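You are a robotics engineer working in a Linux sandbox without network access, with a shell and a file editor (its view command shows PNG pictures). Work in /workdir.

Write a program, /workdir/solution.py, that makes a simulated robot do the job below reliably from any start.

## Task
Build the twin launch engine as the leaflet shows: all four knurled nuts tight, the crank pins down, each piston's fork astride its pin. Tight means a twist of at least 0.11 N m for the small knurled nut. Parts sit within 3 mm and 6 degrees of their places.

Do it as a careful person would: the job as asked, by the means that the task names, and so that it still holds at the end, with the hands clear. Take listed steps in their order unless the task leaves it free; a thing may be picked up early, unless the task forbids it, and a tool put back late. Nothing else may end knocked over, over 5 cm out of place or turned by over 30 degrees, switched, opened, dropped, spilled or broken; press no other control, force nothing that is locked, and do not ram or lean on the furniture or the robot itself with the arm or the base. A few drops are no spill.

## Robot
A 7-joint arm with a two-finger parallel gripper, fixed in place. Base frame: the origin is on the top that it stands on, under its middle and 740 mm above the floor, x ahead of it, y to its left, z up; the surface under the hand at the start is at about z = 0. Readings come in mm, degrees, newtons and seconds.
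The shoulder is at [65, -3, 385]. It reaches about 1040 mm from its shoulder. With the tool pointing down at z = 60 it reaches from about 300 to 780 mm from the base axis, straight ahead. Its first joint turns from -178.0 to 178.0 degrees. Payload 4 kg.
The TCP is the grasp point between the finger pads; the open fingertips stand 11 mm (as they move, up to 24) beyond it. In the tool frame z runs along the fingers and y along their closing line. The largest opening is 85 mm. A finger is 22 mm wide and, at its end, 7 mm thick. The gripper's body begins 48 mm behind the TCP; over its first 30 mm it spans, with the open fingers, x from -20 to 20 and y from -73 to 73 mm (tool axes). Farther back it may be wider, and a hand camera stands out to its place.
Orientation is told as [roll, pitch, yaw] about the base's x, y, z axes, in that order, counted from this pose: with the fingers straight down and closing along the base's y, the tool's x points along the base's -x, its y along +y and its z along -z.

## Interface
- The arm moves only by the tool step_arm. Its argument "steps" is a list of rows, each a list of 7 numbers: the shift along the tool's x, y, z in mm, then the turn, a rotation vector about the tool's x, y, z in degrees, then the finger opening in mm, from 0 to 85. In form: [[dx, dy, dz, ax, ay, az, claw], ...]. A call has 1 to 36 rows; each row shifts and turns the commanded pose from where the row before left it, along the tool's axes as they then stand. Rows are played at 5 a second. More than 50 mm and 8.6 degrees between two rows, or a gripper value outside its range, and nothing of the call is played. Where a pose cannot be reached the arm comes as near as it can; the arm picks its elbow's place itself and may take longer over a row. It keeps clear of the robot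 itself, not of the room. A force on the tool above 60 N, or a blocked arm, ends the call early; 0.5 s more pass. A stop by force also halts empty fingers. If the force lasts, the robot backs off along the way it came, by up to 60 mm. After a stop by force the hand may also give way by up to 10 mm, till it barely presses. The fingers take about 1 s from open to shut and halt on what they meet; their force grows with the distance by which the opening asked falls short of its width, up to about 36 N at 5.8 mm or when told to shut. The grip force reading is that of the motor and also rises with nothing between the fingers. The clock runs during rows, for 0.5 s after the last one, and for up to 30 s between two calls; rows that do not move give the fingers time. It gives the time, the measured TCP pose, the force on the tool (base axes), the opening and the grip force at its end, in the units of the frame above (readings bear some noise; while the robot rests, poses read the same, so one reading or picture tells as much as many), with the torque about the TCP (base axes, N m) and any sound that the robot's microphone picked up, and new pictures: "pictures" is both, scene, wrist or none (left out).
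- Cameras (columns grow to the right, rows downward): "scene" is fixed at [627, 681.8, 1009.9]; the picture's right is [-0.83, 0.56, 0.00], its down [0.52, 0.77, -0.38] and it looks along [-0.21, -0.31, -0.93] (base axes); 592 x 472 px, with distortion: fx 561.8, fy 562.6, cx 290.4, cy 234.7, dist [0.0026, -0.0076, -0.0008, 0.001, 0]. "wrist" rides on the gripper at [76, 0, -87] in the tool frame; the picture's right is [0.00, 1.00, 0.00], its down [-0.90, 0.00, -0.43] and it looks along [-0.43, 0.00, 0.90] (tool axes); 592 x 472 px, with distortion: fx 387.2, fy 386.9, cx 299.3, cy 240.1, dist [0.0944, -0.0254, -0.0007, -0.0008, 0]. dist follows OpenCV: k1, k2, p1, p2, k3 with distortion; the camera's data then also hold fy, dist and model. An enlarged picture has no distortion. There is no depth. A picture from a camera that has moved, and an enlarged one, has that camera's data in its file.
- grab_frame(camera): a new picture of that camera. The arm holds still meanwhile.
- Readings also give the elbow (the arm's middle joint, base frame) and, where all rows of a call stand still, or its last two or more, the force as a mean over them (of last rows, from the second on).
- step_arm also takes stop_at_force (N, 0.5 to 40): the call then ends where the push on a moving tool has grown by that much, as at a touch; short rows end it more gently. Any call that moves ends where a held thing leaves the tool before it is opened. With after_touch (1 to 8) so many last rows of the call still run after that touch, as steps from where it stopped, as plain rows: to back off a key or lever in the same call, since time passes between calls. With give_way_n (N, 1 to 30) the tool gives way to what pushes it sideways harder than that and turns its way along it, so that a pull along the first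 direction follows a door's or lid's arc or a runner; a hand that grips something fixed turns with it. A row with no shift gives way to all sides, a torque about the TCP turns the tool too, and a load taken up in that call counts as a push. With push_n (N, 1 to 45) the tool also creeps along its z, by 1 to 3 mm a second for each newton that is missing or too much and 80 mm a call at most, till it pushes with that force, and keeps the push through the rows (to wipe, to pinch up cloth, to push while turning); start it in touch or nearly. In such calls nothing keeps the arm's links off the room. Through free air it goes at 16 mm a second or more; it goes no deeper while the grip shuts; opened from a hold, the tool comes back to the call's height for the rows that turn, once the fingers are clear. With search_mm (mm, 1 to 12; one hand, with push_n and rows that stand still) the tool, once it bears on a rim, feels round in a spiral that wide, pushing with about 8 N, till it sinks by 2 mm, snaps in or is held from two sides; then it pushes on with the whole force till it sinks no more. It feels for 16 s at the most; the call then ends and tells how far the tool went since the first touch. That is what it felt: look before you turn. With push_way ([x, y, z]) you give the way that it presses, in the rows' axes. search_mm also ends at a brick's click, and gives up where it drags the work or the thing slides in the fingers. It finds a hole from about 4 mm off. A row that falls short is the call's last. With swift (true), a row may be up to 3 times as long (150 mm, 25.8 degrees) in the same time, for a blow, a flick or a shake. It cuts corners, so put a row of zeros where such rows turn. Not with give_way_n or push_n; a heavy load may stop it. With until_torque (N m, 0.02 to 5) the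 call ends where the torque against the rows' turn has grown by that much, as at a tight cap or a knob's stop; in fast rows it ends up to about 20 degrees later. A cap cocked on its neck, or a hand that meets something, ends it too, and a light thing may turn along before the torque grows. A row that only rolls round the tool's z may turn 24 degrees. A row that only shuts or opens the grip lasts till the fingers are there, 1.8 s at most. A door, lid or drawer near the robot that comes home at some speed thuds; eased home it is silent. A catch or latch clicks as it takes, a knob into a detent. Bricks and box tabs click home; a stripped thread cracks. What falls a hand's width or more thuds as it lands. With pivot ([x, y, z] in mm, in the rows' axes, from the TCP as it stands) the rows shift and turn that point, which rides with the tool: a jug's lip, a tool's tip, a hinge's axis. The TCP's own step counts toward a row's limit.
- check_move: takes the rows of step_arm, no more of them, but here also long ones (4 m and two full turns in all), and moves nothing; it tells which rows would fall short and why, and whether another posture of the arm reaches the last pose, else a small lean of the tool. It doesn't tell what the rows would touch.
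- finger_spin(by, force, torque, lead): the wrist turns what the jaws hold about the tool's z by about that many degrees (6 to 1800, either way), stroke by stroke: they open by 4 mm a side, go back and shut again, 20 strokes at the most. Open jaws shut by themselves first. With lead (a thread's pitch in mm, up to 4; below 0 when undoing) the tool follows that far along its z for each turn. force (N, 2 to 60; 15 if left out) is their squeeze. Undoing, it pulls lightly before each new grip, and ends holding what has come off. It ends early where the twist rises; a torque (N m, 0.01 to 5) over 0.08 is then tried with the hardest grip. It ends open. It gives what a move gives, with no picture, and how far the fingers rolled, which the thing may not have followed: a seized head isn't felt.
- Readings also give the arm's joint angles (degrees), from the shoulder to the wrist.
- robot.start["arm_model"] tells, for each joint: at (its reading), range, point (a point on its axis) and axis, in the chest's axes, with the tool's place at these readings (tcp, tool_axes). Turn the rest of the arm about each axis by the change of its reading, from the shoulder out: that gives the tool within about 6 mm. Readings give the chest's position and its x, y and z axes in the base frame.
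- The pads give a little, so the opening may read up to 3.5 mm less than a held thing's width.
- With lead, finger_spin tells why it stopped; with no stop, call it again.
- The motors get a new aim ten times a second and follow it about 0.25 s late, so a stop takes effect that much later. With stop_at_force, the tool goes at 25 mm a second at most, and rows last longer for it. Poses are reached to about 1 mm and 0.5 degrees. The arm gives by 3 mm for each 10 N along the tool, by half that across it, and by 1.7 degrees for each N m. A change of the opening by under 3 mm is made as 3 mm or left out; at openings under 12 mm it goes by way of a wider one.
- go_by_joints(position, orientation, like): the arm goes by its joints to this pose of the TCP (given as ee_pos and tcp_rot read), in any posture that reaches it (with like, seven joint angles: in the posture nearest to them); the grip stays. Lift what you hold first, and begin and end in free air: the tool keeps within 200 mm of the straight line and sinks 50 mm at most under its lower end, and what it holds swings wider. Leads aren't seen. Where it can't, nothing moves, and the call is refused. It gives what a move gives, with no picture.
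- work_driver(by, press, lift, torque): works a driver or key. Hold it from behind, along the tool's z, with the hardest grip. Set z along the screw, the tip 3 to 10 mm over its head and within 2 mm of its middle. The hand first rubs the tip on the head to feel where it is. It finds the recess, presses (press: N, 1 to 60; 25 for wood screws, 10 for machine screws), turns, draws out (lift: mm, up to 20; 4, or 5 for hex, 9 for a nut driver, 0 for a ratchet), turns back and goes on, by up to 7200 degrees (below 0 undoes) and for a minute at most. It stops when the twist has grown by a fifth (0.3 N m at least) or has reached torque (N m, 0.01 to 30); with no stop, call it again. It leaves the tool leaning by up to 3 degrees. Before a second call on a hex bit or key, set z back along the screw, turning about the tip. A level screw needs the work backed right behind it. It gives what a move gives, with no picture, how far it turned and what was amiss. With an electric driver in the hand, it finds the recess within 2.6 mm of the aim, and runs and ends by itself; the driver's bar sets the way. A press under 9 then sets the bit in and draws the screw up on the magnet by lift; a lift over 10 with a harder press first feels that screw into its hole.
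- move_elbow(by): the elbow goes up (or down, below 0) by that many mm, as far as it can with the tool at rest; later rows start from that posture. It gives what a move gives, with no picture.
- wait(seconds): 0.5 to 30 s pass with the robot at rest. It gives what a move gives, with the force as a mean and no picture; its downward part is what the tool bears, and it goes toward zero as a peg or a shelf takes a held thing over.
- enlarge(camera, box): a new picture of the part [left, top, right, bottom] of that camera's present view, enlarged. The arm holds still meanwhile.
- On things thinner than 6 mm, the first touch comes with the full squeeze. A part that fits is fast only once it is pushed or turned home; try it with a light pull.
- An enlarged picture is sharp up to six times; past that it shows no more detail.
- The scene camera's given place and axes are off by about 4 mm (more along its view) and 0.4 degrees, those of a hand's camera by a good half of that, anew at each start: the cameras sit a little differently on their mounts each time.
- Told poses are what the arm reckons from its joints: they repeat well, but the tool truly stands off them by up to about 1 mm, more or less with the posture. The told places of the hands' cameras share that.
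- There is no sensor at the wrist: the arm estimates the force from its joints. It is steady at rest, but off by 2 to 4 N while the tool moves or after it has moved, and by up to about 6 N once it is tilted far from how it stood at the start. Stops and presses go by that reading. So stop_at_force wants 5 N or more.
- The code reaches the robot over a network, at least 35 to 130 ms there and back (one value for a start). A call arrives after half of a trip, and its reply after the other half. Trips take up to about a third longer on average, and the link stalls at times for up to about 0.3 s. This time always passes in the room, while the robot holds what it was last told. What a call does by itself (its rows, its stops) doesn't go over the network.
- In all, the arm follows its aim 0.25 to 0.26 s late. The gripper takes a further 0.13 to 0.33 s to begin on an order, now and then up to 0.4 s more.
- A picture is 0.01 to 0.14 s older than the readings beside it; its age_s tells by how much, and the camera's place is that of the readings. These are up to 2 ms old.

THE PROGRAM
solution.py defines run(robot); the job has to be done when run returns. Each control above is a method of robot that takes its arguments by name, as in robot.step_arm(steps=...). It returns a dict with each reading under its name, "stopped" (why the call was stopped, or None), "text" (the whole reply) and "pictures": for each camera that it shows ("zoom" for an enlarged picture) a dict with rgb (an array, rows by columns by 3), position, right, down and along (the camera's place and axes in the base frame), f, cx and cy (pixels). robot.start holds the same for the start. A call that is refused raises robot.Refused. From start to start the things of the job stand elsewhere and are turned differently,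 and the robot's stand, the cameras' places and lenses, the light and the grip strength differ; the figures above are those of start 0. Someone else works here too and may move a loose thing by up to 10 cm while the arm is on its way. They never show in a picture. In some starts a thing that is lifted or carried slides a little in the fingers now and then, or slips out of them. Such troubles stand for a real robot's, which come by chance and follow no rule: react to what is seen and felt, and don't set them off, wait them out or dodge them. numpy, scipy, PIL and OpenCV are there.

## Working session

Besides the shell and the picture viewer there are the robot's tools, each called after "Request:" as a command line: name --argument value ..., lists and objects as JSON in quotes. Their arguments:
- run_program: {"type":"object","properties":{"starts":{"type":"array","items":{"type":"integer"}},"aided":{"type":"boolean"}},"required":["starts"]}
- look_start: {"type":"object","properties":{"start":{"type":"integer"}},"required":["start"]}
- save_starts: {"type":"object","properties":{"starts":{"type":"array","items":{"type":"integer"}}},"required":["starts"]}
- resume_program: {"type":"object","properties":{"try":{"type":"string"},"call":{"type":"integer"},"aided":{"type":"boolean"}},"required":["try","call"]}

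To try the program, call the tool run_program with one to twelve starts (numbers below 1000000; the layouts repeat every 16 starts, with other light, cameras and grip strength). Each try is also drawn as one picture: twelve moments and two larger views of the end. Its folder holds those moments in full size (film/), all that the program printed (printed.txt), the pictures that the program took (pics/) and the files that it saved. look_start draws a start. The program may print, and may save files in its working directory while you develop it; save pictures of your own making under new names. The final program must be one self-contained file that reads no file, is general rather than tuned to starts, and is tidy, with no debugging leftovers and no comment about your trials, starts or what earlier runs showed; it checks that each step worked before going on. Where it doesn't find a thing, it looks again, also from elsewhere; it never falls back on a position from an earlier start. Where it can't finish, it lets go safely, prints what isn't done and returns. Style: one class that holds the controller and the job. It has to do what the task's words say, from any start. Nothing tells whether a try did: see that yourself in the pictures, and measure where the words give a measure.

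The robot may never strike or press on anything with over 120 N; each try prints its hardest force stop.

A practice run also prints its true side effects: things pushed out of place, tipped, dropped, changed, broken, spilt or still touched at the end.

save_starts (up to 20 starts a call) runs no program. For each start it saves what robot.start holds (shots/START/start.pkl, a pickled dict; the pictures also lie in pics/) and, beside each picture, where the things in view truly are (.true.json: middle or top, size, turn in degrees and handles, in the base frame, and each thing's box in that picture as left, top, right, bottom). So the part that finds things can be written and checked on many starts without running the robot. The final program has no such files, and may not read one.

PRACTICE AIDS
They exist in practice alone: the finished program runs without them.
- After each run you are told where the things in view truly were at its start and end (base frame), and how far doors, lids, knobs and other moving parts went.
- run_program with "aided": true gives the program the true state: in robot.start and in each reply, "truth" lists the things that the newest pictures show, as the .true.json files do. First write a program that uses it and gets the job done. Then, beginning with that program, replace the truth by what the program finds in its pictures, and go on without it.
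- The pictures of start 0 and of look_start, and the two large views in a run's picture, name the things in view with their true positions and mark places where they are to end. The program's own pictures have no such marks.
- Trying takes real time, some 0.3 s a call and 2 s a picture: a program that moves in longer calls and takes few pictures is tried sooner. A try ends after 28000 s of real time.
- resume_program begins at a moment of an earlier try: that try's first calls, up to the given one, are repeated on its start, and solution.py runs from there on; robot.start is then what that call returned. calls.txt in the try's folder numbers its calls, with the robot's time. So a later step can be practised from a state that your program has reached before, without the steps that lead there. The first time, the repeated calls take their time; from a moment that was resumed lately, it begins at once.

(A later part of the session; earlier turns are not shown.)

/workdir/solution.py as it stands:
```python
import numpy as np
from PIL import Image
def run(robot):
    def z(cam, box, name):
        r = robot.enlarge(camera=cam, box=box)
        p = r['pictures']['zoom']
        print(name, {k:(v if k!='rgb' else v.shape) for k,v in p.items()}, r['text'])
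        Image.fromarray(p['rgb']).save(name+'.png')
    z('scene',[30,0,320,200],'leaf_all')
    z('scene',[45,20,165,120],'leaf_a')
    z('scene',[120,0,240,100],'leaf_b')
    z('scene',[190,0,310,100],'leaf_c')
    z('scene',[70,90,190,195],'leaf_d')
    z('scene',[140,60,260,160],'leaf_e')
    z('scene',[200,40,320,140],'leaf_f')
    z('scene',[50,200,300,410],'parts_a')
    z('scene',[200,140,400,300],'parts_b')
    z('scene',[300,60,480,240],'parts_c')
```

View /workdir/pics/leaf.png

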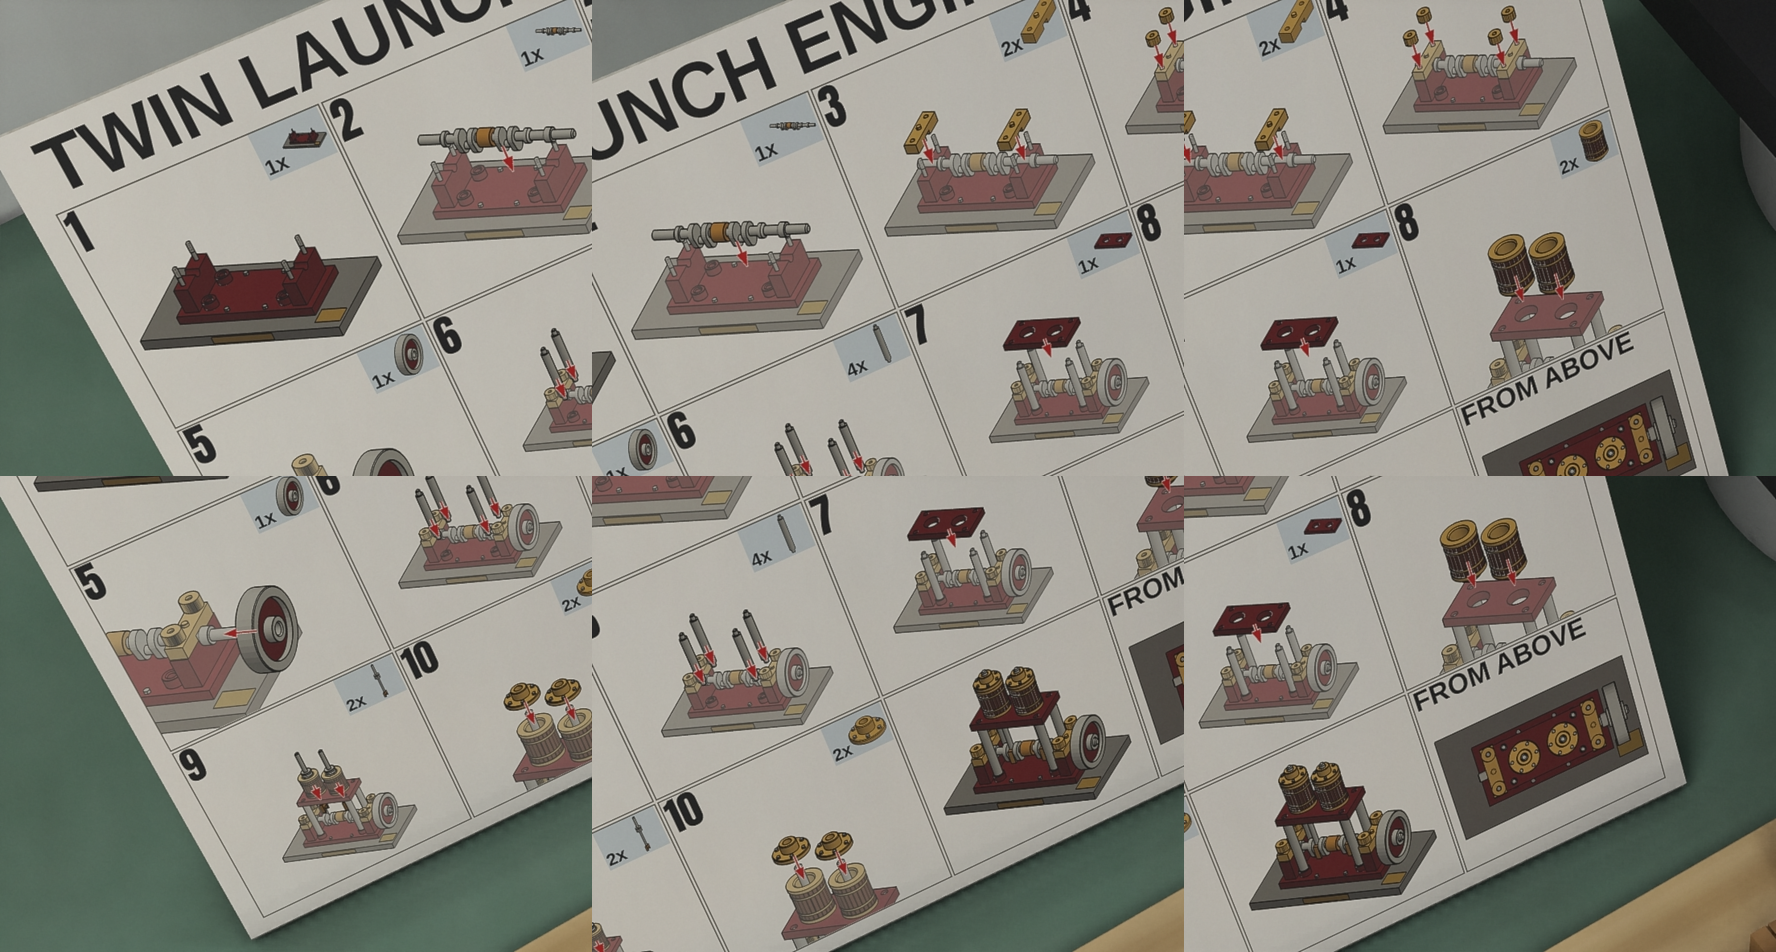

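View /workdir/pics/parts.png

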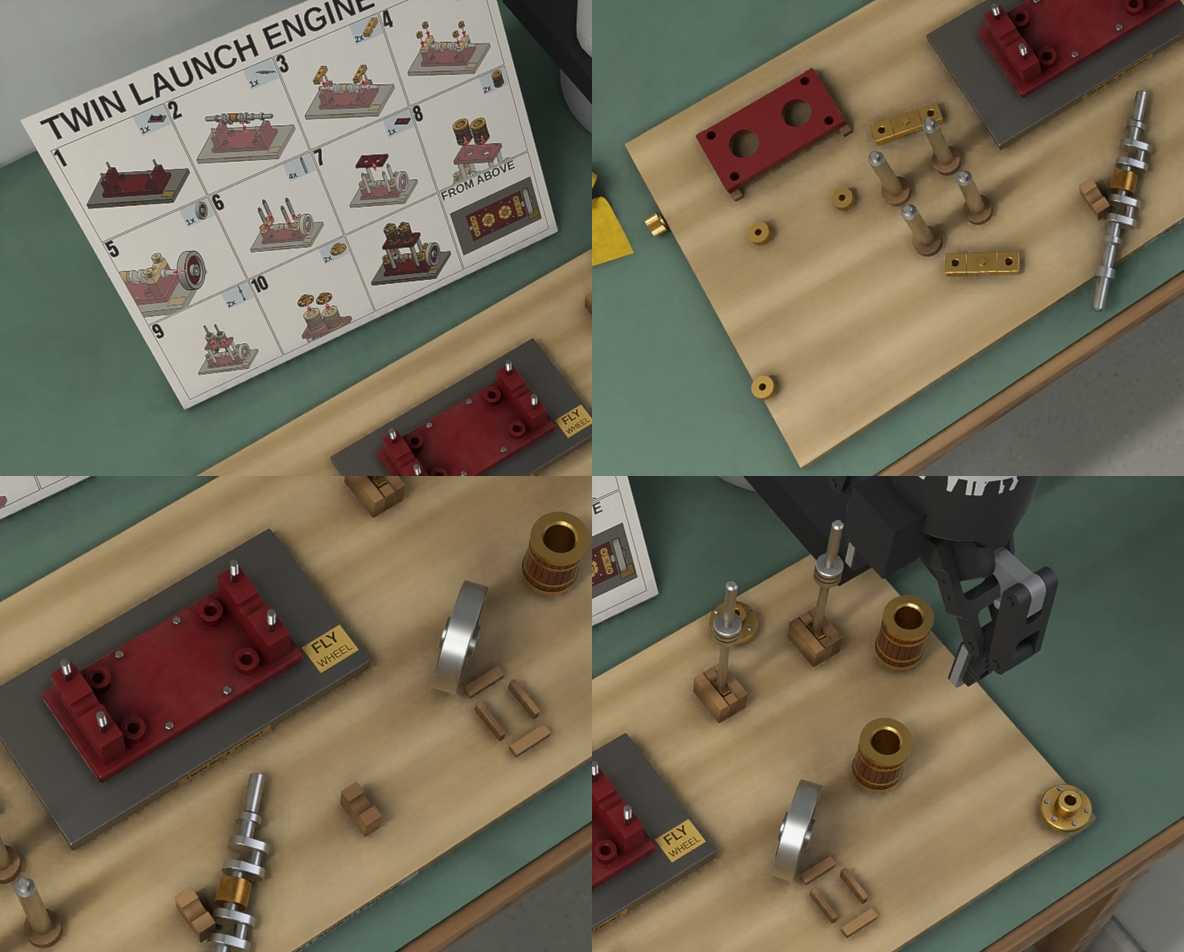

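View /workdir/runs/003_start0/film.png

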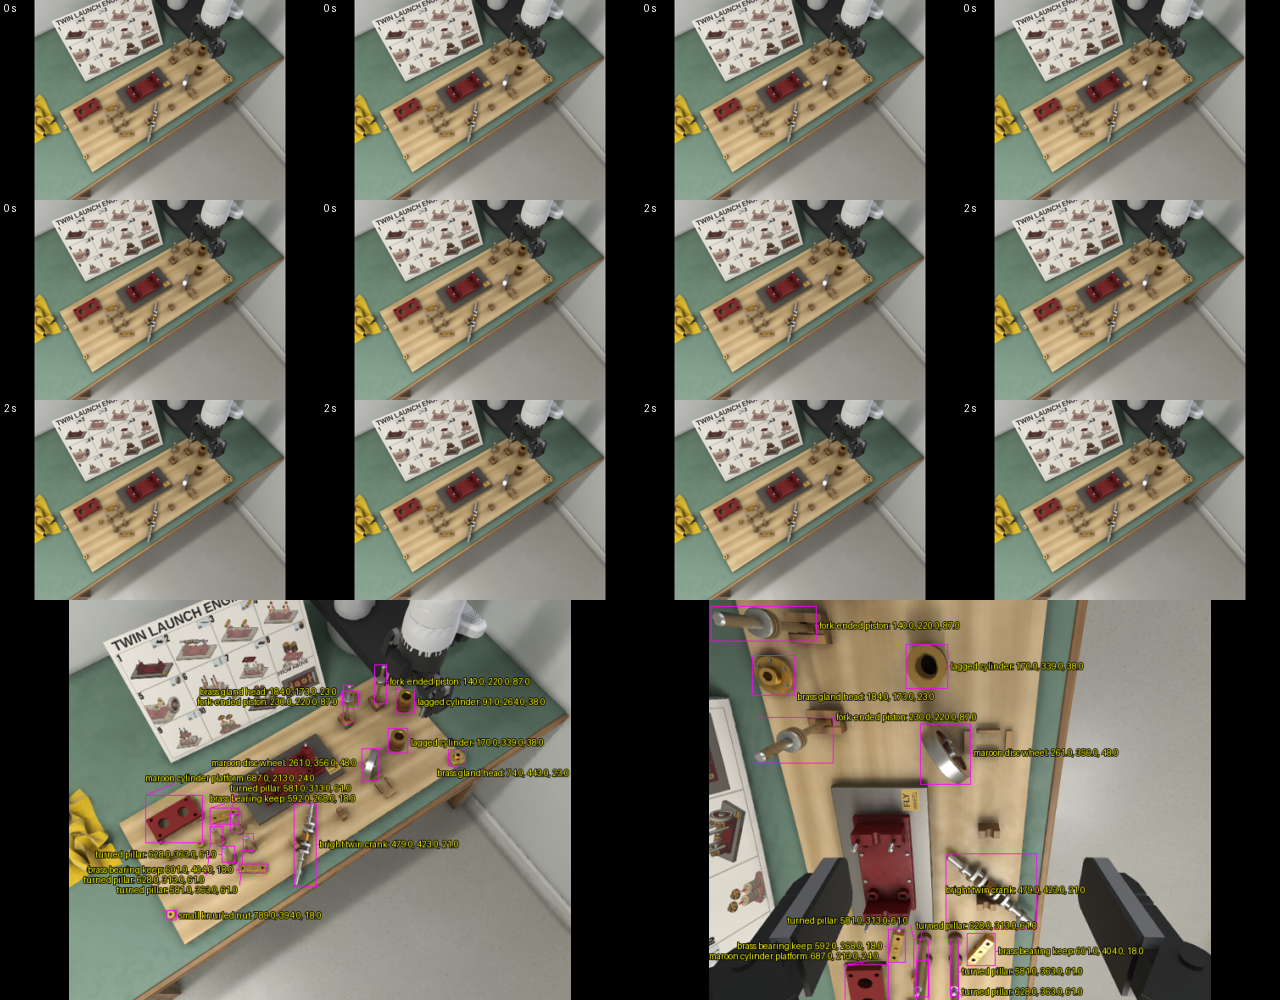

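View /workdir/pics/scenes0.png

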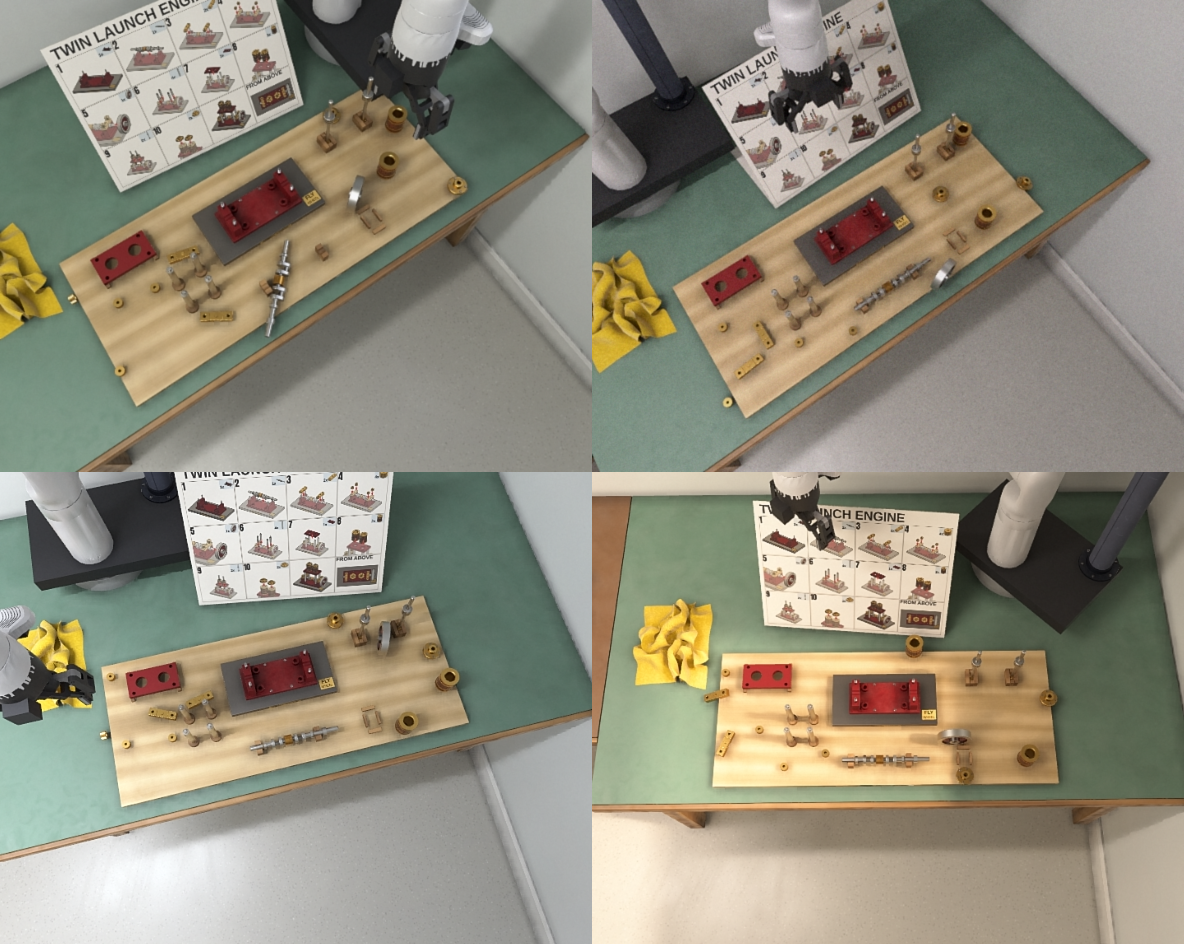

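View /workdir/pics/scenes1.png

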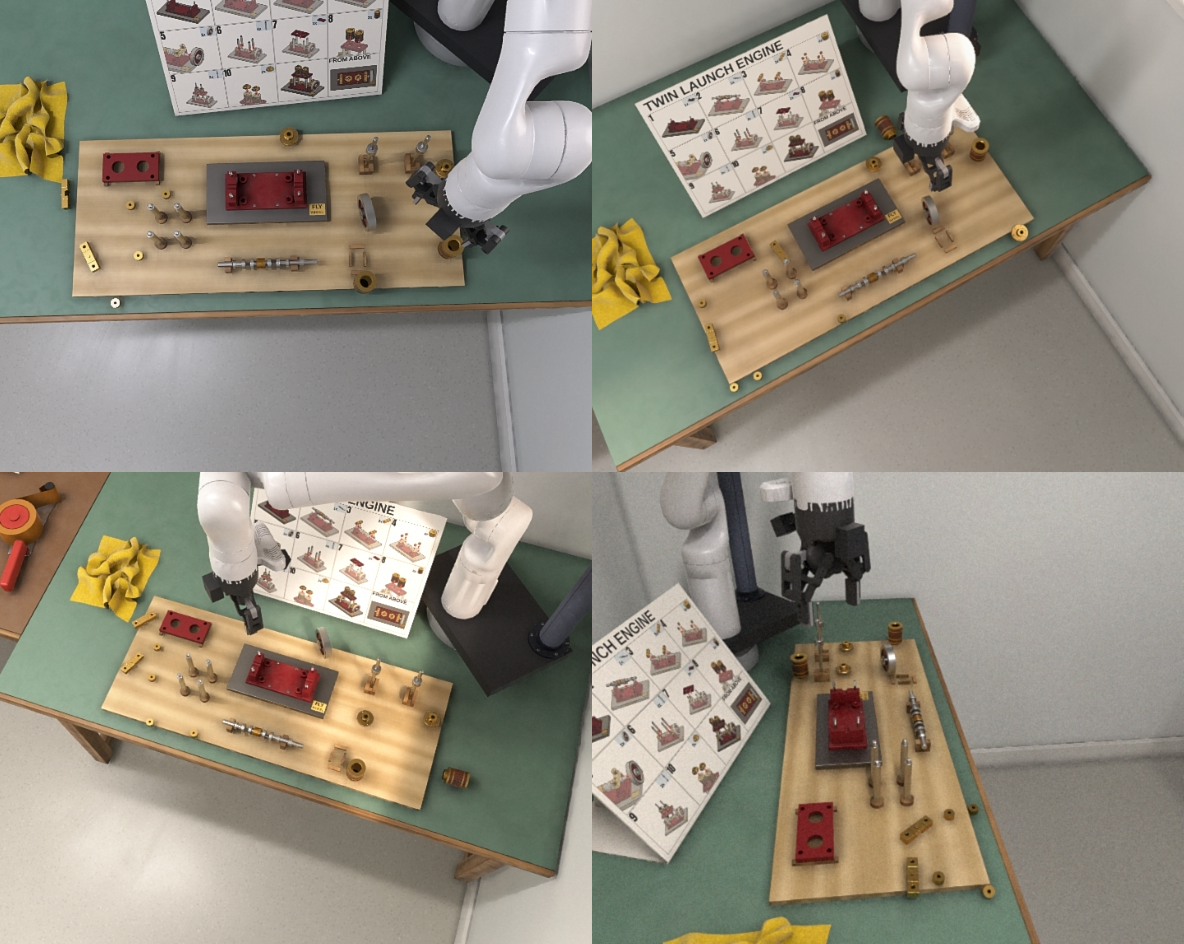

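View /workdir/pics/scenes2.png

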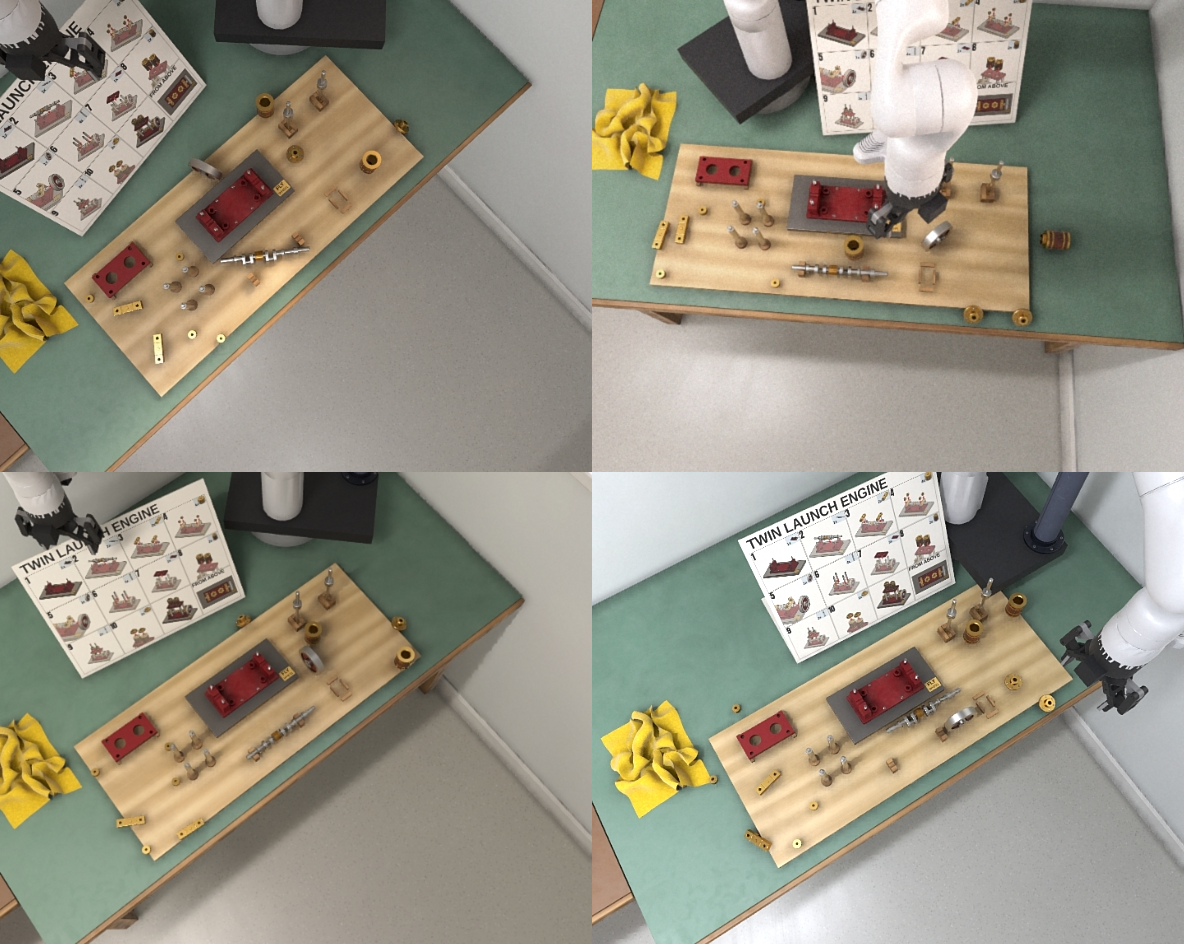

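View /workdir/pics/scenes3.png

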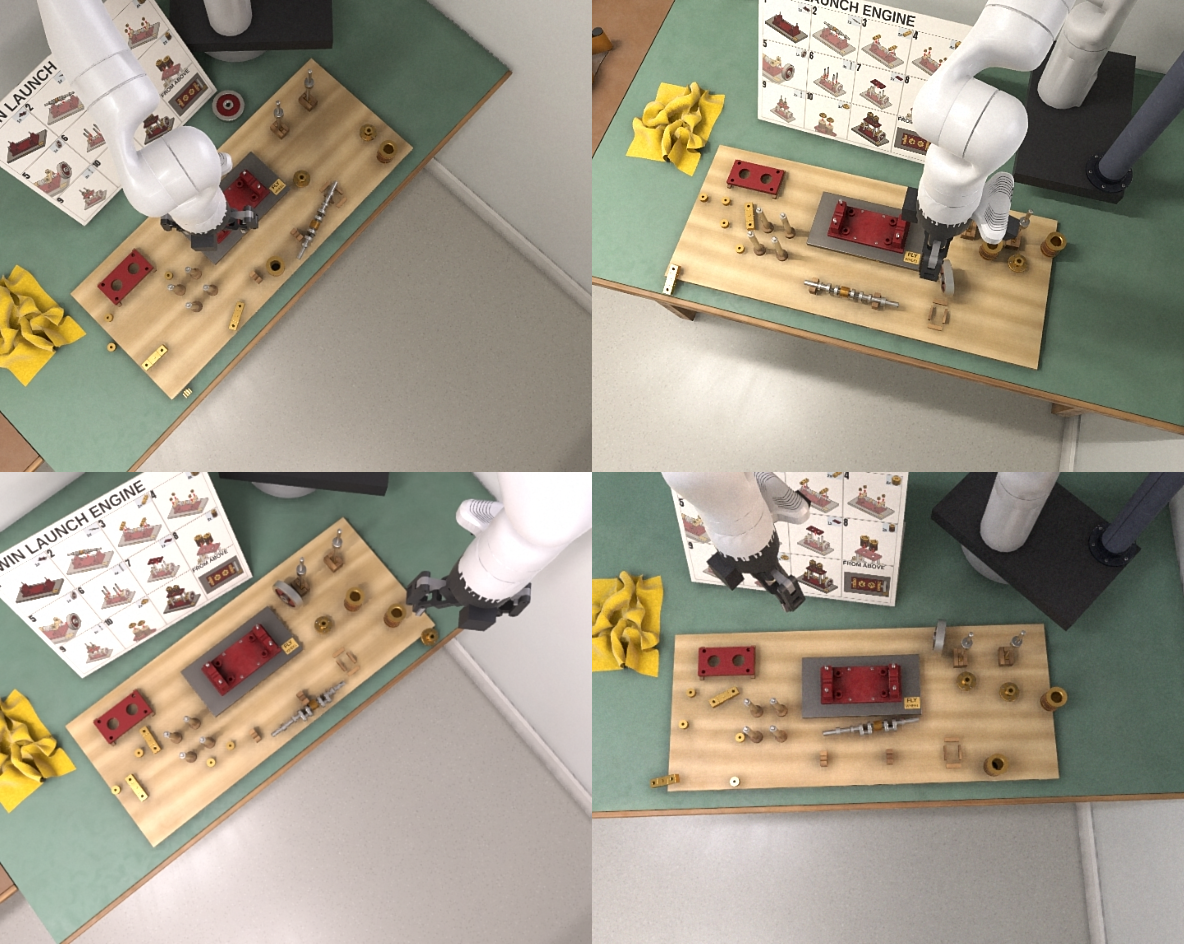

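```bash
cd /workdir; python3 - <<'EOF'
import json
for s in range(16):
    t=json.load(open(f'shots/{s}/pics/000_scene.true.json'))['things']
    print('==',s)
    short={'bright twin crank':'crank','brass bearing keep':'keep','maroon disc wheel':'wheel','turned pillar':'pil','maroon cylinder platform':'plat','lagged cylinder':'cyl','fork-ended piston':'pis','brass gland head':'head','small knurled nut':'nut'}
    print('; '.join(f"{short.get(x['name'],x['name'])} {[int(v) for v in x['centre']]} y{int(x['yaw'])}"+(f" t{x['tilt']}" if x['tilt'] else '') for x in t))
EOF
```

```text
== 0
crank [479, 423, 21] y45 t78; keep [592, 268, 18] y-103; keep [601, 404, 18] y-122; wheel [261, 356, 48] y127 t8; pil [628, 363, 61] y-180; pil [628, 313, 61] y-180; pil [581, 363, 61] y-180; pil [581, 313, 61] y-180; plat [687, 213, 24] y-180; cyl [170, 339, 38] y-140; pis [230, 220, 87] y-180; head [184, 173, 23] y175; cyl [91, 264, 38] y24; pis [140, 220, 87] y180; head [74, 443, 23] y71; nut [789, 394, 18] y6
== 1
crank [560, 326, 30] y90; keep [532, 8, 18] y-175; keep [495, 60, 18] y90; wheel [606, 416, 48] y-162 t8; pil [513, 122, 61] y90; pil [463, 122, 61] y90; pil [513, 169, 61] y90; pil [463, 169, 61] y90; plat [363, 63, 24] y90; cyl [555, 568, 38] y90; pis [370, 520, 87] y90; head [450, 534, 23] y71; cyl [364, 658, 38] y-149; pis [370, 610, 87] y90; head [533, 707, 13] y56 t18; nut [590, 208, 18] y87
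== 2
crank [560, 326, 30] y90; keep [428, 151, 18] y-167; keep [440, 70, 18] y-24; wheel [395, 563, 48] y-109 t12; pil [513, 122, 61] y90; pil [463, 122, 61] y90; pil [513, 169, 61] y90; pil [463, 169, 61] y90; plat [363, 63, 24] y90; cyl [586, 556, 38] y0; pis [370, 520, 87] y90; head [317, 480, 23] y39; cyl [516, 668, 38] y-141; pis [370, 610, 87] y90; head [438, 666, 23] y-6; nut [332, -25, 18] y-53
== 3
crank [590, 132, 30] y135; keep [804, -145, 18] y113; keep [745, -244, 16] y-126 t20; wheel [456, 205, 48] y-134 t13; pil [701, -46, 61] y135; pil [665, -81, 61] y135; pil [668, -12, 61] y135; pil [632, -48, 61] y135; plat [636, -193, 24] y135; cyl [359, -4, 38] y-59; pis [318, 134, 87] y135; head [495, 275, 23] y147 t1; cyl [375, 342, 38] y-83; pis [254, 198, 87] y135; head [234, 289, 23] y112; nut [695, -269, 18] y-179
== 4
crank [660, 61, 30] y135; keep [883, -195, 18] y-18; keep [832, -324, 8] y-41 t90; wheel [466, 131, 48] y147 t13; pil [771, -116, 61] y135; pil [736, -152, 61] y135; pil [738, -83, 61] y135; pil [703, -119, 61] y135; plat [707, -264, 24] y135; cyl [565, 216, 38] y-135; pis [389, 64, 87] y135; head [449, -85, 23] y-55; cyl [406, 288, 38] y-91; pis [325, 127, 87] y135; head [288, 181, 23] y46; nut [760, -211, 18] y7
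== 5
crank [374, 560, 30] y-180; keep [736, 507, 18] y171; keep [532, 409, 18] y-172; wheel [207, 496, 48] y-10 t13; pil [578, 513, 61] y180; pil [578, 463, 61] y180; pil [531, 513, 61] y-180; pil [531, 463, 61] y180; plat [637, 363, 24] y-180; cyl [182, 257, 19] y0 t90; pis [180, 370, 87] y-180; head [253, 323, 23] y3; cyl [33, 417, 38] y-115; pis [90, 370, 87] y-180; head [52, 622, 13] y175 t18; nut [688, 622, 6] y103
== 6
crank [590, 61, 30] y135; keep [782, -236, 18] y-68; keep [715, -329, 18] y96; wheel [372, -70, 48] y171 t12; pil [701, -116, 61] y135; pil [665, -152, 61] y135; pil [668, -83, 61] y135; pil [632, -119, 61] y135; plat [637, -264, 24] y135; cyl [450, 226, 38] y148; pis [318, 64, 87] y135; head [369, 126, 23] y82; cyl [262, 331, 18] y47 t90; pis [255, 127, 87] y135; head [238, 194, 23] y-134; nut [716, -247, 18] y-64
== 7
crank [554, 96, 30] y135; keep [763, -196, 18] y38; keep [716, -124, 18] y172; wheel [382, 217, 48] y57 t8; pil [665, -81, 61] y135; pil [630, -117, 61] y135; pil [632, -48, 61] y135; pil [597, -83, 61] y135; plat [601, -229, 24] y135; cyl [236, 76, 38] y-148; pis [283, 99, 87] y135; head [301, 152, 23] y-21; cyl [303, 343, 38] y-94; pis [219, 163, 87] y135; head [231, 236, 23] y80; nut [739, -66, 18] y159
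== 8
crank [559, -5, 21] y101 t78; keep [678, -281, 18] y18; keep [755, -212, 18] y100; wheel [388, -138, 48] y157 t38; pil [665, -152, 61] y135; pil [630, -187, 61] y135; pil [632, -119, 61] y135; pil [597, -154, 61] y135; plat [601, -300, 24] y135; cyl [244, -22, 38] y-112; pis [283, 28, 87] y135; head [339, 46, 23] y75; cyl [355, 202, 38] y20; pis [219, 92, 87] y135; head [264, 273, 16] y39 t43; nut [729, -87, 18] y-28
== 9
crank [485, -165, 30] y45; keep [209, -350, 18] y45; keep [191, -389, 18] y-142; wheel [558, 19, 48] y0 t12; pil [308, -276, 61] y45; pil [272, -241, 61] y45; pil [341, -243, 61] y45; pil [306, -208, 61] y45; plat [160, -212, 24] y45; cyl [470, -117, 38] y145; pis [488, 106, 87] y45; head [714, -25, 15] y136 t38; cyl [711, 201, 18] y135 t90; pis [552, 170, 87] y45; head [779, 41, 16] y25 t41; nut [260, -433, 18] y31
== 10
crank [590, 61, 30] y135; keep [815, -101, 18] y-140; keep [815, -227, 18] y-165; wheel [422, 108, 48] y-44 t12; pil [701, -116, 61] y135; pil [665, -152, 61] y135; pil [668, -83, 61] y135; pil [632, -119, 61] y135; plat [637, -264, 24] y135; cyl [351, 104, 38] y128; pis [318, 64, 87] y135; head [326, -61, 15] y-19 t40; cyl [388, 313, 38] y-10; pis [255, 127, 87] y135; head [288, 301, 13] y150 t16; nut [646, -178, 18] y-146
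== 11
crank [376, 349, 21] y179 t78; keep [803, 392, 15] y-147 t26; keep [731, 302, 18] y105; wheel [329, 408, 48] y-93 t8; pil [628, 363, 61] y-180; pil [628, 313, 61] y-180; pil [581, 363, 61] y-180; pil [581, 313, 61] y-180; plat [687, 213, 24] y-180; cyl [187, 257, 38] y-82; pis [230, 220, 87] y-180; head [174, 396, 23] y-138; cyl [66, 254, 38] y-11; pis [140, 220, 87] y-180; head [139, 474, 13] y12 t17; nut [740, 441, 18] y165
== 12
crank [489, 177, 25] y153 t27; keep [767, -165, 18] y43; keep [686, 3, 18] y71; wheel [222, -15, 11] y-110 t90; pil [665, -81, 61] y135; pil [630, -116, 61] y135; pil [632, -48, 61] y135; pil [597, -83, 61] y135; plat [601, -229, 24] y135; cyl [588, 86, 38] y63; pis [283, 99, 87] y135; head [396, 144, 23] y-44; cyl [347, 328, 38] y70; pis [219, 163, 87] y135; head [294, 293, 23] y-147; nut [745, -258, 6] y169
== 13
crank [374, 510, 30] y180; keep [725, 563, 16] y177 t20; keep [621, 399, 18] y-156; wheel [205, 441, 48] y-160 t13; pil [578, 463, 61] y180; pil [578, 413, 61] y180; pil [531, 463, 61] y180; pil [531, 413, 61] y180; plat [637, 313, 24] y180; cyl [133, 356, 38] y4; pis [180, 320, 87] y-180; head [177, 265, 23] y139; cyl [15, 320, 38] y169; pis [90, 320, 87] y180; head [73, 366, 23] y8; nut [616, 472, 18] y8
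== 14
crank [578, 112, 21] y-47 t78; keep [774, -215, 18] y135; keep [676, -203, 18] y-49; wheel [350, 40, 48] y-33 t8; pil [701, -116, 61] y135; pil [665, -152, 61] y135; pil [668, -83, 61] y135; pil [632, -119, 61] y135; plat [637, -264, 24] y135; cyl [340, 178, 38] y-146; pis [318, 64, 87] y135; head [395, 121, 23] y71; cyl [365, 265, 38] y120; pis [255, 127, 87] y135; head [392, 348, 13] y-62 t17; nut [669, -39, 18] y112
== 15
crank [504, 68, 21] y-38 t78; keep [653, -182, 18] y-107; keep [842, -147, 16] y-127 t20; wheel [288, 45, 48] y125 t8; pil [665, -81, 61] y135; pil [630, -116, 61] y135; pil [632, -48, 61] y135; pil [597, -83, 61] y135; plat [601, -229, 24] y135; cyl [399, 286, 38] y-109; pis [283, 99, 87] y135; head [309, 139, 23] y-43; cyl [229, 284, 38] y163; pis [219, 163, 87] y135; head [268, 214, 23] y-140; nut [692, -234, 18] y-2
```

```bash
cd /workdir; mkdir -p dev; cat > dev/base.py <<'EOF'
import numpy as np, time, pickle, json
from scipy.spatial.transform import Rotation as Rot
from PIL import Image
R0 = np.diag([-1., 1., -1.])
def pose_of(r):
    return np.array(r['ee_pos'], float), Rot.from_euler('xyz', r['tcp_rot'], degrees=True).as_matrix() @ R0
def rz(a): return Rot.from_euler('z', a, degrees=True).as_matrix()
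def ry(a): return Rot.from_euler('y', a, degrees=True).as_matrix()
def rx(a): return Rot.from_euler('x', a, degrees=True).as_matrix()
class Arm:
    def __init__(s, robot):
        s.robot = robot; s.r = robot.start; s.p, s.R = pose_of(s.r); s.claw = 85
    def rows(s, p, R, p0=None, R0_=None, step=45, ang=8):
        p0 = s.p if p0 is None else p0; Ra = s.R if R0_ is None else R0_
        rv = Rot.from_matrix(Ra.T @ R).as_rotvec()
        n = int(max(1, np.ceil(np.linalg.norm(p-p0)/step), np.ceil(np.degrees(np.linalg.norm(rv))/ang)))
        out = []
        for i in range(n):
            Ri = Ra @ Rot.from_rotvec(rv*i/n).as_matrix()
            out.append([*map(float, Ri.T @ (p-p0)/n), *map(float, np.degrees(rv)/n), s.claw])
        return out
    def move(s, p, R, **kw):
        p = np.array(p, float)
        rows = s.rows(p, R)
        t = time.time()
        s.r = s.robot.step_arm(steps=rows, **kw)
        s.p, s.R = p, R
        q, Q = pose_of(s.r)
        print('move', np.round(p,1), 'err', np.round(q-p,2), np.round(np.degrees(Rot.from_matrix(Q@R.T).as_rotvec()),2), 'n', len(rows), 'real', round(time.time()-t,2), 't', s.r['time'], s.r['stopped'], s.r['joint angles'], s.r['ft_force'])
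        if s.r['stopped'] or np.linalg.norm(q-p) > 3:
            print(s.r['text']); s.p, s.R = q, Q
        return s.r
    def view_pose(s, target, dist, yaw, tilt):
        """tilt: camera axis from the vertical"""
        R = rz(yaw) @ ry(25.4 - tilt) @ R0
        along = R @ np.array([-0.43, 0, 0.903])
        cam = np.array(target, float) - along*dist
        return cam - R @ np.array([76., 0, -87]), R
    def zoom(s, target, half, name):
        q, Q = pose_of(s.r)
        cam = q + Q @ np.array([76., 0, -87]); d = Q.T @ (np.array(target)-cam)
        z = d @ [-0.43, 0, .903]; u = 299+387*d[1]/z; v = 240+387*(d @ [-.903, 0, -.43])/z
        h = 387*half/z
        t = time.time()
        r = s.robot.enlarge(camera='wrist', box=[int(u-h), int(v-h*.8), int(u+h), int(v+h*.8)])
        print('zoom', name, round(time.time()-t,2), r['text'])
        pickle.dump((r['pictures']['zoom'], q, Q), open(name+'.pkl','wb'))
        Image.fromarray(r['pictures']['zoom']['rgb']).save(name+'.png')
EOF
cat > dev/ex1.py <<'EOF'
def run(robot):
    a = Arm(robot)
    r = robot.check_move(steps=[[0,0,0,0,0,170,85]]); print(r)
    r = robot.check_move(steps=[[0,0,0,0,0,-170,85]]); print(r)
    a.move([450,320,330], a.R)
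    a.move([450,320,330], rz(-90)@R0)
    a.move([450,320,330], rz(-180)@R0)
    def shot(t, d, yaw, tilt, half, name, via=True):
        p,R = a.view_pose(t,d,yaw,tilt)
        if via:
            a.move([a.p[0],a.p[1],max(a.p[2],220)],a.R)
            a.move([p[0],p[1],max(p[2],220)],R)
        a.move(p,R)
        a.zoom(t,half,name)
    shot([450,320,40],230,180,0,110,'bed_top')
    a.zoom([450,375,40],40,'bed_top_a')
    a.zoom([450,265,40],40,'bed_top_b')
    shot([450,320,40],230,180,50,110,'bed_side')
    a.zoom([450,375,40],40,'bed_side_a')
    a.zoom([450,265,40],40,'bed_side_b')
    shot([560,326,30],200,180,0,100,'crank_top')
    a.zoom([560,376,30],50,'crank_top_a')
    a.zoom([560,276,30],50,'crank_top_b')
    shot([560,326,30],200,180,55,100,'crank_side')
    a.zoom([560,376,30],50,'crank_side_a')
    a.zoom([560,276,30],50,'crank_side_b')
    shot([590,208,18],170,180,0,22,'nut_top')
    shot([590,208,18],170,180,55,22,'nut_side')
    shot([606,416,48],200,198,55,55,'wheel_side')
    shot([606,416,48],200,198,0,55,'wheel_top')
    shot([555,568,38],190,200,55,42,'cyl_side')
    shot([555,568,38],190,200,0,30,'cyl_top')
    shot([450,534,23],200,180,50,30,'head_side')
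    shot([370,565,87],260,180,55,105,'pis_side')
    a.zoom([370,520,130],45,'pis_side_a')
    a.zoom([370,520,45],45,'pis_side_b')
    shot([488,145,60],260,180,55,75,'pil_side')
    shot([363,63,24],260,180,10,65,'plat_top')
    shot([495,60,18],200,180,55,40,'keep_side')
    shot([532,8,18],200,180,0,40,'keep_top')
    print(a.r['text'])
EOF
cat dev/base.py dev/ex1.py > solution.py
```

```text
(no output)
```

Request:
run_program --starts '[1]'

```text
start 1: the program crashed; ended at 49 s after 41 calls; force stops 0; side effects: none; picture: runs/004_start1/film.png
truly, at the start (base frame, mm): bright twin crank middle [560.0, 326.0, 30.0], turned 90.0 degrees; brass bearing keep middle [532.0, 8.0, 18.0], turned -175.0 degrees; brass bearing keep middle [495.0, 60.0, 18.0], turned 90.0 degrees; maroon disc wheel middle [606.0, 416.0, 48.0], turned -162.0 degrees; turned pillar middle [513.0, 122.0, 61.0], turned 90.0 degrees; turned pillar middle [463.0, 122.0, 61.0], turned 90.0 degrees; turned pillar middle [513.0, 169.0, 61.0], turned 90.0 degrees; turned pillar middle [463.0, 169.0, 61.0], turned 90.0 degrees; maroon cylinder platform middle [363.0, 63.0, 24.0], turned 90.0 degrees; lagged cylinder middle [555.0, 568.0, 38.0], turned 90.0 degrees; fork-ended piston middle [370.0, 520.0, 87.0], turned 90.0 degrees; brass gland head middle [450.0, 534.0, 23.0], turned 71.0 degrees; lagged cylinder middle [364.0, 658.0, 38.0], turned -149.0 degrees; fork-ended piston middle [370.0, 610.0, 87.0], turned 90.0 degrees; brass gland head middle [533.0, 707.0, 13.0], turned 56.0 degrees; small knurled nut middle [590.0, 208.0, 18.0], turned 87.0 degrees
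truly, at the end (base frame, mm): bright twin crank middle [560.0, 326.0, 30.0], turned 90.0 degrees; brass bearing keep middle [532.0, 8.0, 18.0], turned -175.0 degrees; brass bearing keep middle [495.0, 60.0, 18.0], turned 90.0 degrees; maroon disc wheel middle [606.0, 416.0, 48.0], turned -162.0 degrees; turned pillar middle [513.0, 122.0, 61.0], turned 90.0 degrees; turned pillar middle [463.0, 122.0, 61.0], turned 90.0 degrees; turned pillar middle [513.0, 169.0, 61.0], turned 90.0 degrees; turned pillar middle [463.0, 169.0, 61.0], turned 90.0 degrees; maroon cylinder platform middle [363.0, 63.0, 24.0], turned 90.0 degrees; lagged cylinder middle [555.0, 568.0, 38.0], turned 90.0 degrees; fork-ended piston middle [370.0, 520.0, 87.0], turned 90.0 degrees; brass gland head middle [450.0, 534.0, 23.0], turned 71.0 degrees; lagged cylinder middle [364.0, 658.0, 38.0], turned -149.0 degrees; fork-ended piston middle [370.0, 610.0, 87.0], turned 90.0 degrees; brass gland head middle [533.0, 707.0, 13.0], turned 56.0 degrees; small knurled nut middle [590.0, 208.0, 18.0], turned 87.0 degrees
 at its end (1 is at the shoulder); short by 9.0 mm and 0.0 degrees)
joints allow a turn about the tool's z of: [150.0, -190.0]
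chest position: [0.1, -0.1, 384.7]
chest axes: [[1.0, 0.0, 0.0], [0.0, 1.0, 0.0], [0.0, 0.0, 1.0]]
move [658.2 433.  220. ] err [ -40.64 -224.97  -82.9 ] [  0.45  -1.15 -17.94] n 6 real 0.35 t 47.7 None [16.8, 86.4, 22.6, 3.2, -31.1, 117.8, -17.6] [0.5, 0.8, -0.2]
time: 47.7
ee_pos: [617.6, 208.0, 137.1]
tcp_rot: [-0.3, -28.4, -179.8]
ft_force: [0.5, 0.8, -0.2]
ft_torque: [0.12, 0.01, 0.2]
opening: 85.3
finger_force: 0.1
joint angles: [16.8, 86.4, 22.6, 3.2, -31.1, 117.8, -17.6]
elbow: [464.0, 115.9, 408.0]
out of reach, approached as far as the arm can: row 1 (row 1: joint 4, 6 at its end (1 is at the shoulder); short by 41.0 mm and 3.0 degrees)
joints allow a turn about the tool's z of: [160.0, -190.0]
chest position: [0.1, -0.1, 384.7]
chest axes: [[1.0, 0.0, 0.0], [0.0, 1.0, 0.0], [0.0, 0.0, 1.0]]
move [658.2 433.  124.4] err [ -40.54 -224.77   12.75] [  0.54  -1.13 -17.99] n 6 real 0.21 t 48.5 None [16.8, 86.4, 22.6, 3.2, -31.1, 117.8, -17.6] [0.5, 0.8, -0.4]
time: 48.5
ee_pos: [617.7, 208.2, 137.2]
tcp_rot: [-0.4, -28.4, -179.8]
ft_force: [0.5, 0.8, -0.4]
ft_torque: [0.12, 0.02, 0.2]
opening: 85.3
finger_force: 0.1
joint angles: [16.8, 86.4, 22.6, 3.2, -31.1, 117.8, -17.6]
elbow: [464.0, 115.9, 409.1]
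out of reach, approached as far as the arm can: row 1 (row 1: joint 4, 6 at its end (1 is at the shoulder); short by 38.0 mm and 3.0 degrees)
joints allow a turn about the tool's z of: [160.0, -190.0]
chest position: [0.1, -0.1, 384.7]
chest axes: [[1.0, 0.0, 0.0], [0.0, 1.0, 0.0], [0.0, 0.0, 1.0]]
Traceback (most recent call last):
  File "solution.py", line 77, in run
    shot([606,416,48],200,198,55,55,'wheel_side')
    ~~~~^^^^^^^^^^^^^^^^^^^^^^^^^^^^^^^^^^^^^^^^^
  File "solution.py", line 62, in shot
    a.zoom(t,half,name)
    ~~~~~~^^^^^^^^^^^^^
  File "solution.py", line 45, in zoom
    r = s.robot.enlarge(camera='wrist', box=[int(u-h), int(v-h*.8), int(u+h), int(v+h*.8)])
Refused: -284 is not a number from 0 to 592
```

```bash
cd /workdir; head -c 5000 runs/004_start1/printed.txt
```

```text
{'stopped': None, 'text': 'every row is in reach', 'every row is in reach': '', 'pictures': {}}
{'stopped': None, 'text': 'would fall short: row 1 (row 1: joint 6, 7 at its end (1 is at the shoulder); short by 1.0 mm and 46.0 degrees; another posture of the arm reaches the last pose)', 'would fall short': 'row 1 (row 1: joint 6, 7 at its end (1 is at the shoulder); short by 1.0 mm and 46.0 degrees; another posture of the arm reaches the last pose)', 'pictures': {}}
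move [450. 320. 330.] err [-0.5 -0.1  0.1] [0. 0. 0.] n 4 real 0.44 t 2.3 None [35.4, 30.1, -6.2, 80.5, 3.3, 69.5, 138.0] [0.1, 0.2, 0.6]
move [450. 320. 330.] err [ 0.5 -0.3  0.9] [-0.1 -0.1 -0.2] n 12 real 0.74 t 6.0 None [48.2, 30.1, 14.5, 80.8, -7.5, 70.0, 56.8] [-1.1, -0.1, 0.1]
move [450. 320. 330.] err [ 0.5 -1.4  0.3] [ 0.2 -0.  -0.3] n 12 real 0.76 t 9.0 None [61.3, 32.6, 37.3, 81.8, -20.2, 72.3, -22.6] [-0.2, -0.5, 0.8]
move [450. 320. 330.] err [ 0.5 -1.   0.6] [ 0.1 -0.1 -0.1] n 1 real 0.19 t 9.8 None [61.4, 32.6, 37.3, 81.7, -20.1, 72.3, -22.5] [-0.1, 0.2, 0.2]
move [418.9 320.  220. ] err [ 0.38 -0.4   0.9 ] [ 0.   0.2 -0.1] n 4 real 0.32 t 11.2 None [94.6, 41.0, 60.6, 115.6, -38.7, 27.1, -14.6] [-0.6, -0.1, 1.1]
move [418.9 320.  158.8] err [-0.12 -0.8   0.55] [-0.18  0.1  -0.09] n 2 real 0.35 t 12.2 None [87.1, 45.2, 48.1, 118.0, -45.7, 16.4, -10.7] [-0.4, -0.2, 0.8]
zoom bed_top 0.39 1.63 times; it has an f, cx and cy of its own
zoom bed_top_a 0.37 4.42 times; it has an f, cx and cy of its own
zoom bed_top_b 0.38 4.45 times; it has an f, cx and cy of its own
move [418.9 320.  220. ] err [-0.22 -0.1   0.1 ] [ 0.09  0.2  -0.06] n 2 real 0.26 t 14.0 None [94.2, 40.6, 59.7, 115.8, -38.0, 26.5, -15.3] [0.3, -1.2, -0.9]
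move [521.1 320.  220. ] err [ 0.34 -0.7   0.4 ] [0.09 0.   0.16] n 7 real 0.42 t 16.1 None [40.1, 63.5, 36.8, 45.7, -39.1, 102.2, -14.0] [1.0, 0.0, -0.7]
move [521.1 320.  140.2] err [ 0.34 -0.5   1.2 ] [0.18 0.1  0.12] n 2 real 0.24 t 17.1 None [40.1, 68.7, 34.7, 49.3, -39.8, 94.0, -11.8] [-0.3, 0.7, 2.0]
zoom bed_side 0.51 1.64 times; it has an f, cx and cy of its own
zoom bed_side_a 0.36 4.46 times; it has an f, cx and cy of its own
zoom bed_side_b 0.37 4.45 times; it has an f, cx and cy of its own
move [521.1 320.  220. ] err [ 0.24 -0.7   0.6 ] [ 0.09 -0.2   0.16] n 2 real 0.27 t 18.8 None [40.1, 63.3, 36.5, 46.1, -38.9, 101.8, -14.0] [0.8, 0.8, 0.2]
move [528.9 326.  220. ] err [ 0.11 -0.1   0.  ] [-0.09  0.2  -0.14] n 7 real 0.45 t 20.9 None [75.6, 44.8, 51.5, 100.5, -35.5, 31.0, -12.1] [-0.2, -1.2, 0.8]
move [528.9 326.  118.8] err [ 0.21 -0.6  -0.94] [-0.18  0.2  -0.19] n 3 real 0.27 t 22.1 None [68.2, 52.9, 38.3, 103.1, -42.4, 16.6, -8.2] [0.7, -0.2, 1.8]
zoom crank_top 0.48 1.55 times; it has an f, cx and cy of its own
zoom crank_top_a 0.39 3.08 times; it has an f, cx and cy of its own
zoom crank_top_b 0.34 3.06 times; it has an f, cx and cy of its own
move [528.9 326.  220. ] err [ 0.71 -0.3   0.3 ] [ 0.18  0.1  -0.01] n 3 real 0.34 t 24.3 None [75.6, 44.7, 51.7, 100.7, -36.2, 30.9, -11.3] [0.8, -0.6, 0.4]
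move [614.9 326.  220. ] err [-15.23  -0.3    0.2 ] [ 0.11 -9.9   0.16] n 7 real 0.54 t 26.5 None [28.3, 75.5, 19.8, 10.3, -28.1, 112.4, -26.7] [0.8, 0.6, 1.9]
time: 26.5
ee_pos: [599.7, 325.7, 220.2]
tcp_rot: [-0.1, -19.7, -179.8]
ft_force: [0.8, 0.6, 1.9]
ft_torque: [0.28, 0.05, 0.02]
opening: 85.3
finger_force: 0.0
joint angles: [28.3, 75.5, 19.8, 10.3, -28.1, 112.4, -26.7]
elbow: [421.9, 188.1, 488.1]
out of reach, approached as far as the arm can: row 6 (row 6: the arm is stretched; short by 3.0 mm and 2.0 degrees)
joints allow a turn about the tool's z of: [150.0, -200.0]
chest position: [0.1, -0.1, 384.7]
chest axes: [[1.0, -0.0001, 0.0], [0.0001, 1.0, 0.0], [0.0, 0.0, 1.0]]
move [614.9 326.  106.4] err [-14.43  -1.4   94.35] [ 0.09 -8.6  -0.04] n 3 real 0.61 t 29.6 None [27.5, 80.5, 56.0, 2.1, -65.9, 117.0, -28.9] [1.1, 0.8, 1.2]
time: 29.6
ee_pos: [600.5, 324.6, 200.8]
tcp_rot: [-0.1, -21.0, -180.0]
ft_force: [1.1, 0.8, 1.2]
ft_torque: [0.21, 0.28, 0.15]
opening: 85.3
finger_force: 0.1
joint angles: [27.5, 80.5, 56.0, 2.1, -65.9, 117.0, -28.9]
elbow: [433.0, 185.0, 448.9]
out of reach, approached as far as the arm can: row 1 (row 1: joint 4, 6 at its end (1 is at the shoulder); short by 19.0 mm and 2.0 degrees)
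joints allow a turn about the tool's z of: [150.0, -200.0]
chest position: [0.1, -0.1, 384.7]
chest axes: [[1.0, 0.0, 0.0], [0.0, 1.0, 0.0], [0.0, 0.0, 1.0]]
zoom crank_side 0.51 2.00 times; it has an f, cx and cy of its own
zoom crank_side_a 0.36 4.01 times; it has an f, cx and cy of its own
zoom crank_side_b 0.38 4.00 times; it has an f, cx and cy of its own
move [600.5 324.6 220. ] err [-1.6 -0.9 -0.7] [ 0.19 -0.2  -0.07] n 1 real 0.35 t 32.0 None [27.3, 79.1, 55.6, 1.7, -65.8, 118.4, -29.5] [-0.7, 0.7, -1.2]
move [558.9 208.  220. ] err [-0.75 -0.6  -0.8 ] [ 0.18 -0.3  -0.01] n 6 real 0.66 t 35.4 None [73.6, 52.6, 74.0, 111.1, -73.2, 42.5, 34.2] [-1.1, -0.4, 0.6]
move [558.9 208.   76.
```

```bash
cd /workdir; cat > dev/mont.py <<'EOF'
import sys, numpy as np
from PIL import Image, ImageDraw
def mont(files, out, cols=3, scale=1.0, label=True):
    ims=[]
    for f in files:
        im=Image.open(f).convert('RGB') if isinstance(f,str) else Image.fromarray(f)
        if scale!=1: im=im.resize((int(im.width*scale),int(im.height*scale)),Image.LANCZOS)
        if label and isinstance(f,str): ImageDraw.Draw(im).text((3,3),f.split('/')[-1],fill=(0,255,255))
        ims.append(im)
    w=max(i.width for i in ims);h=max(i.height for i in ims)
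    rows=(len(ims)+cols-1)//cols
    M=Image.new('RGB',(w*min(cols,len(ims)),h*rows))
    for k,i in enumerate(ims): M.paste(i,((k%cols)*w,(k//cols)*h))
    M.save(out)
if __name__=='__main__':
    mont(sys.argv[4:],sys.argv[1],int(sys.argv[2]),float(sys.argv[3]))
EOF
cd runs/004_start1; python3 ../../dev/mont.py ../../pics/m.png 3 1 bed_top.png bed_top_a.png bed_top_b.png bed_side.png bed_side_a.png bed_side_b.png; python3 ../../dev/mont.py ../../pics/m2.png 3 1 crank_top.png crank_top_a.png crank_top_b.png nut_top.png nut_side.png crank_side.png
```

```text
(no output)
```

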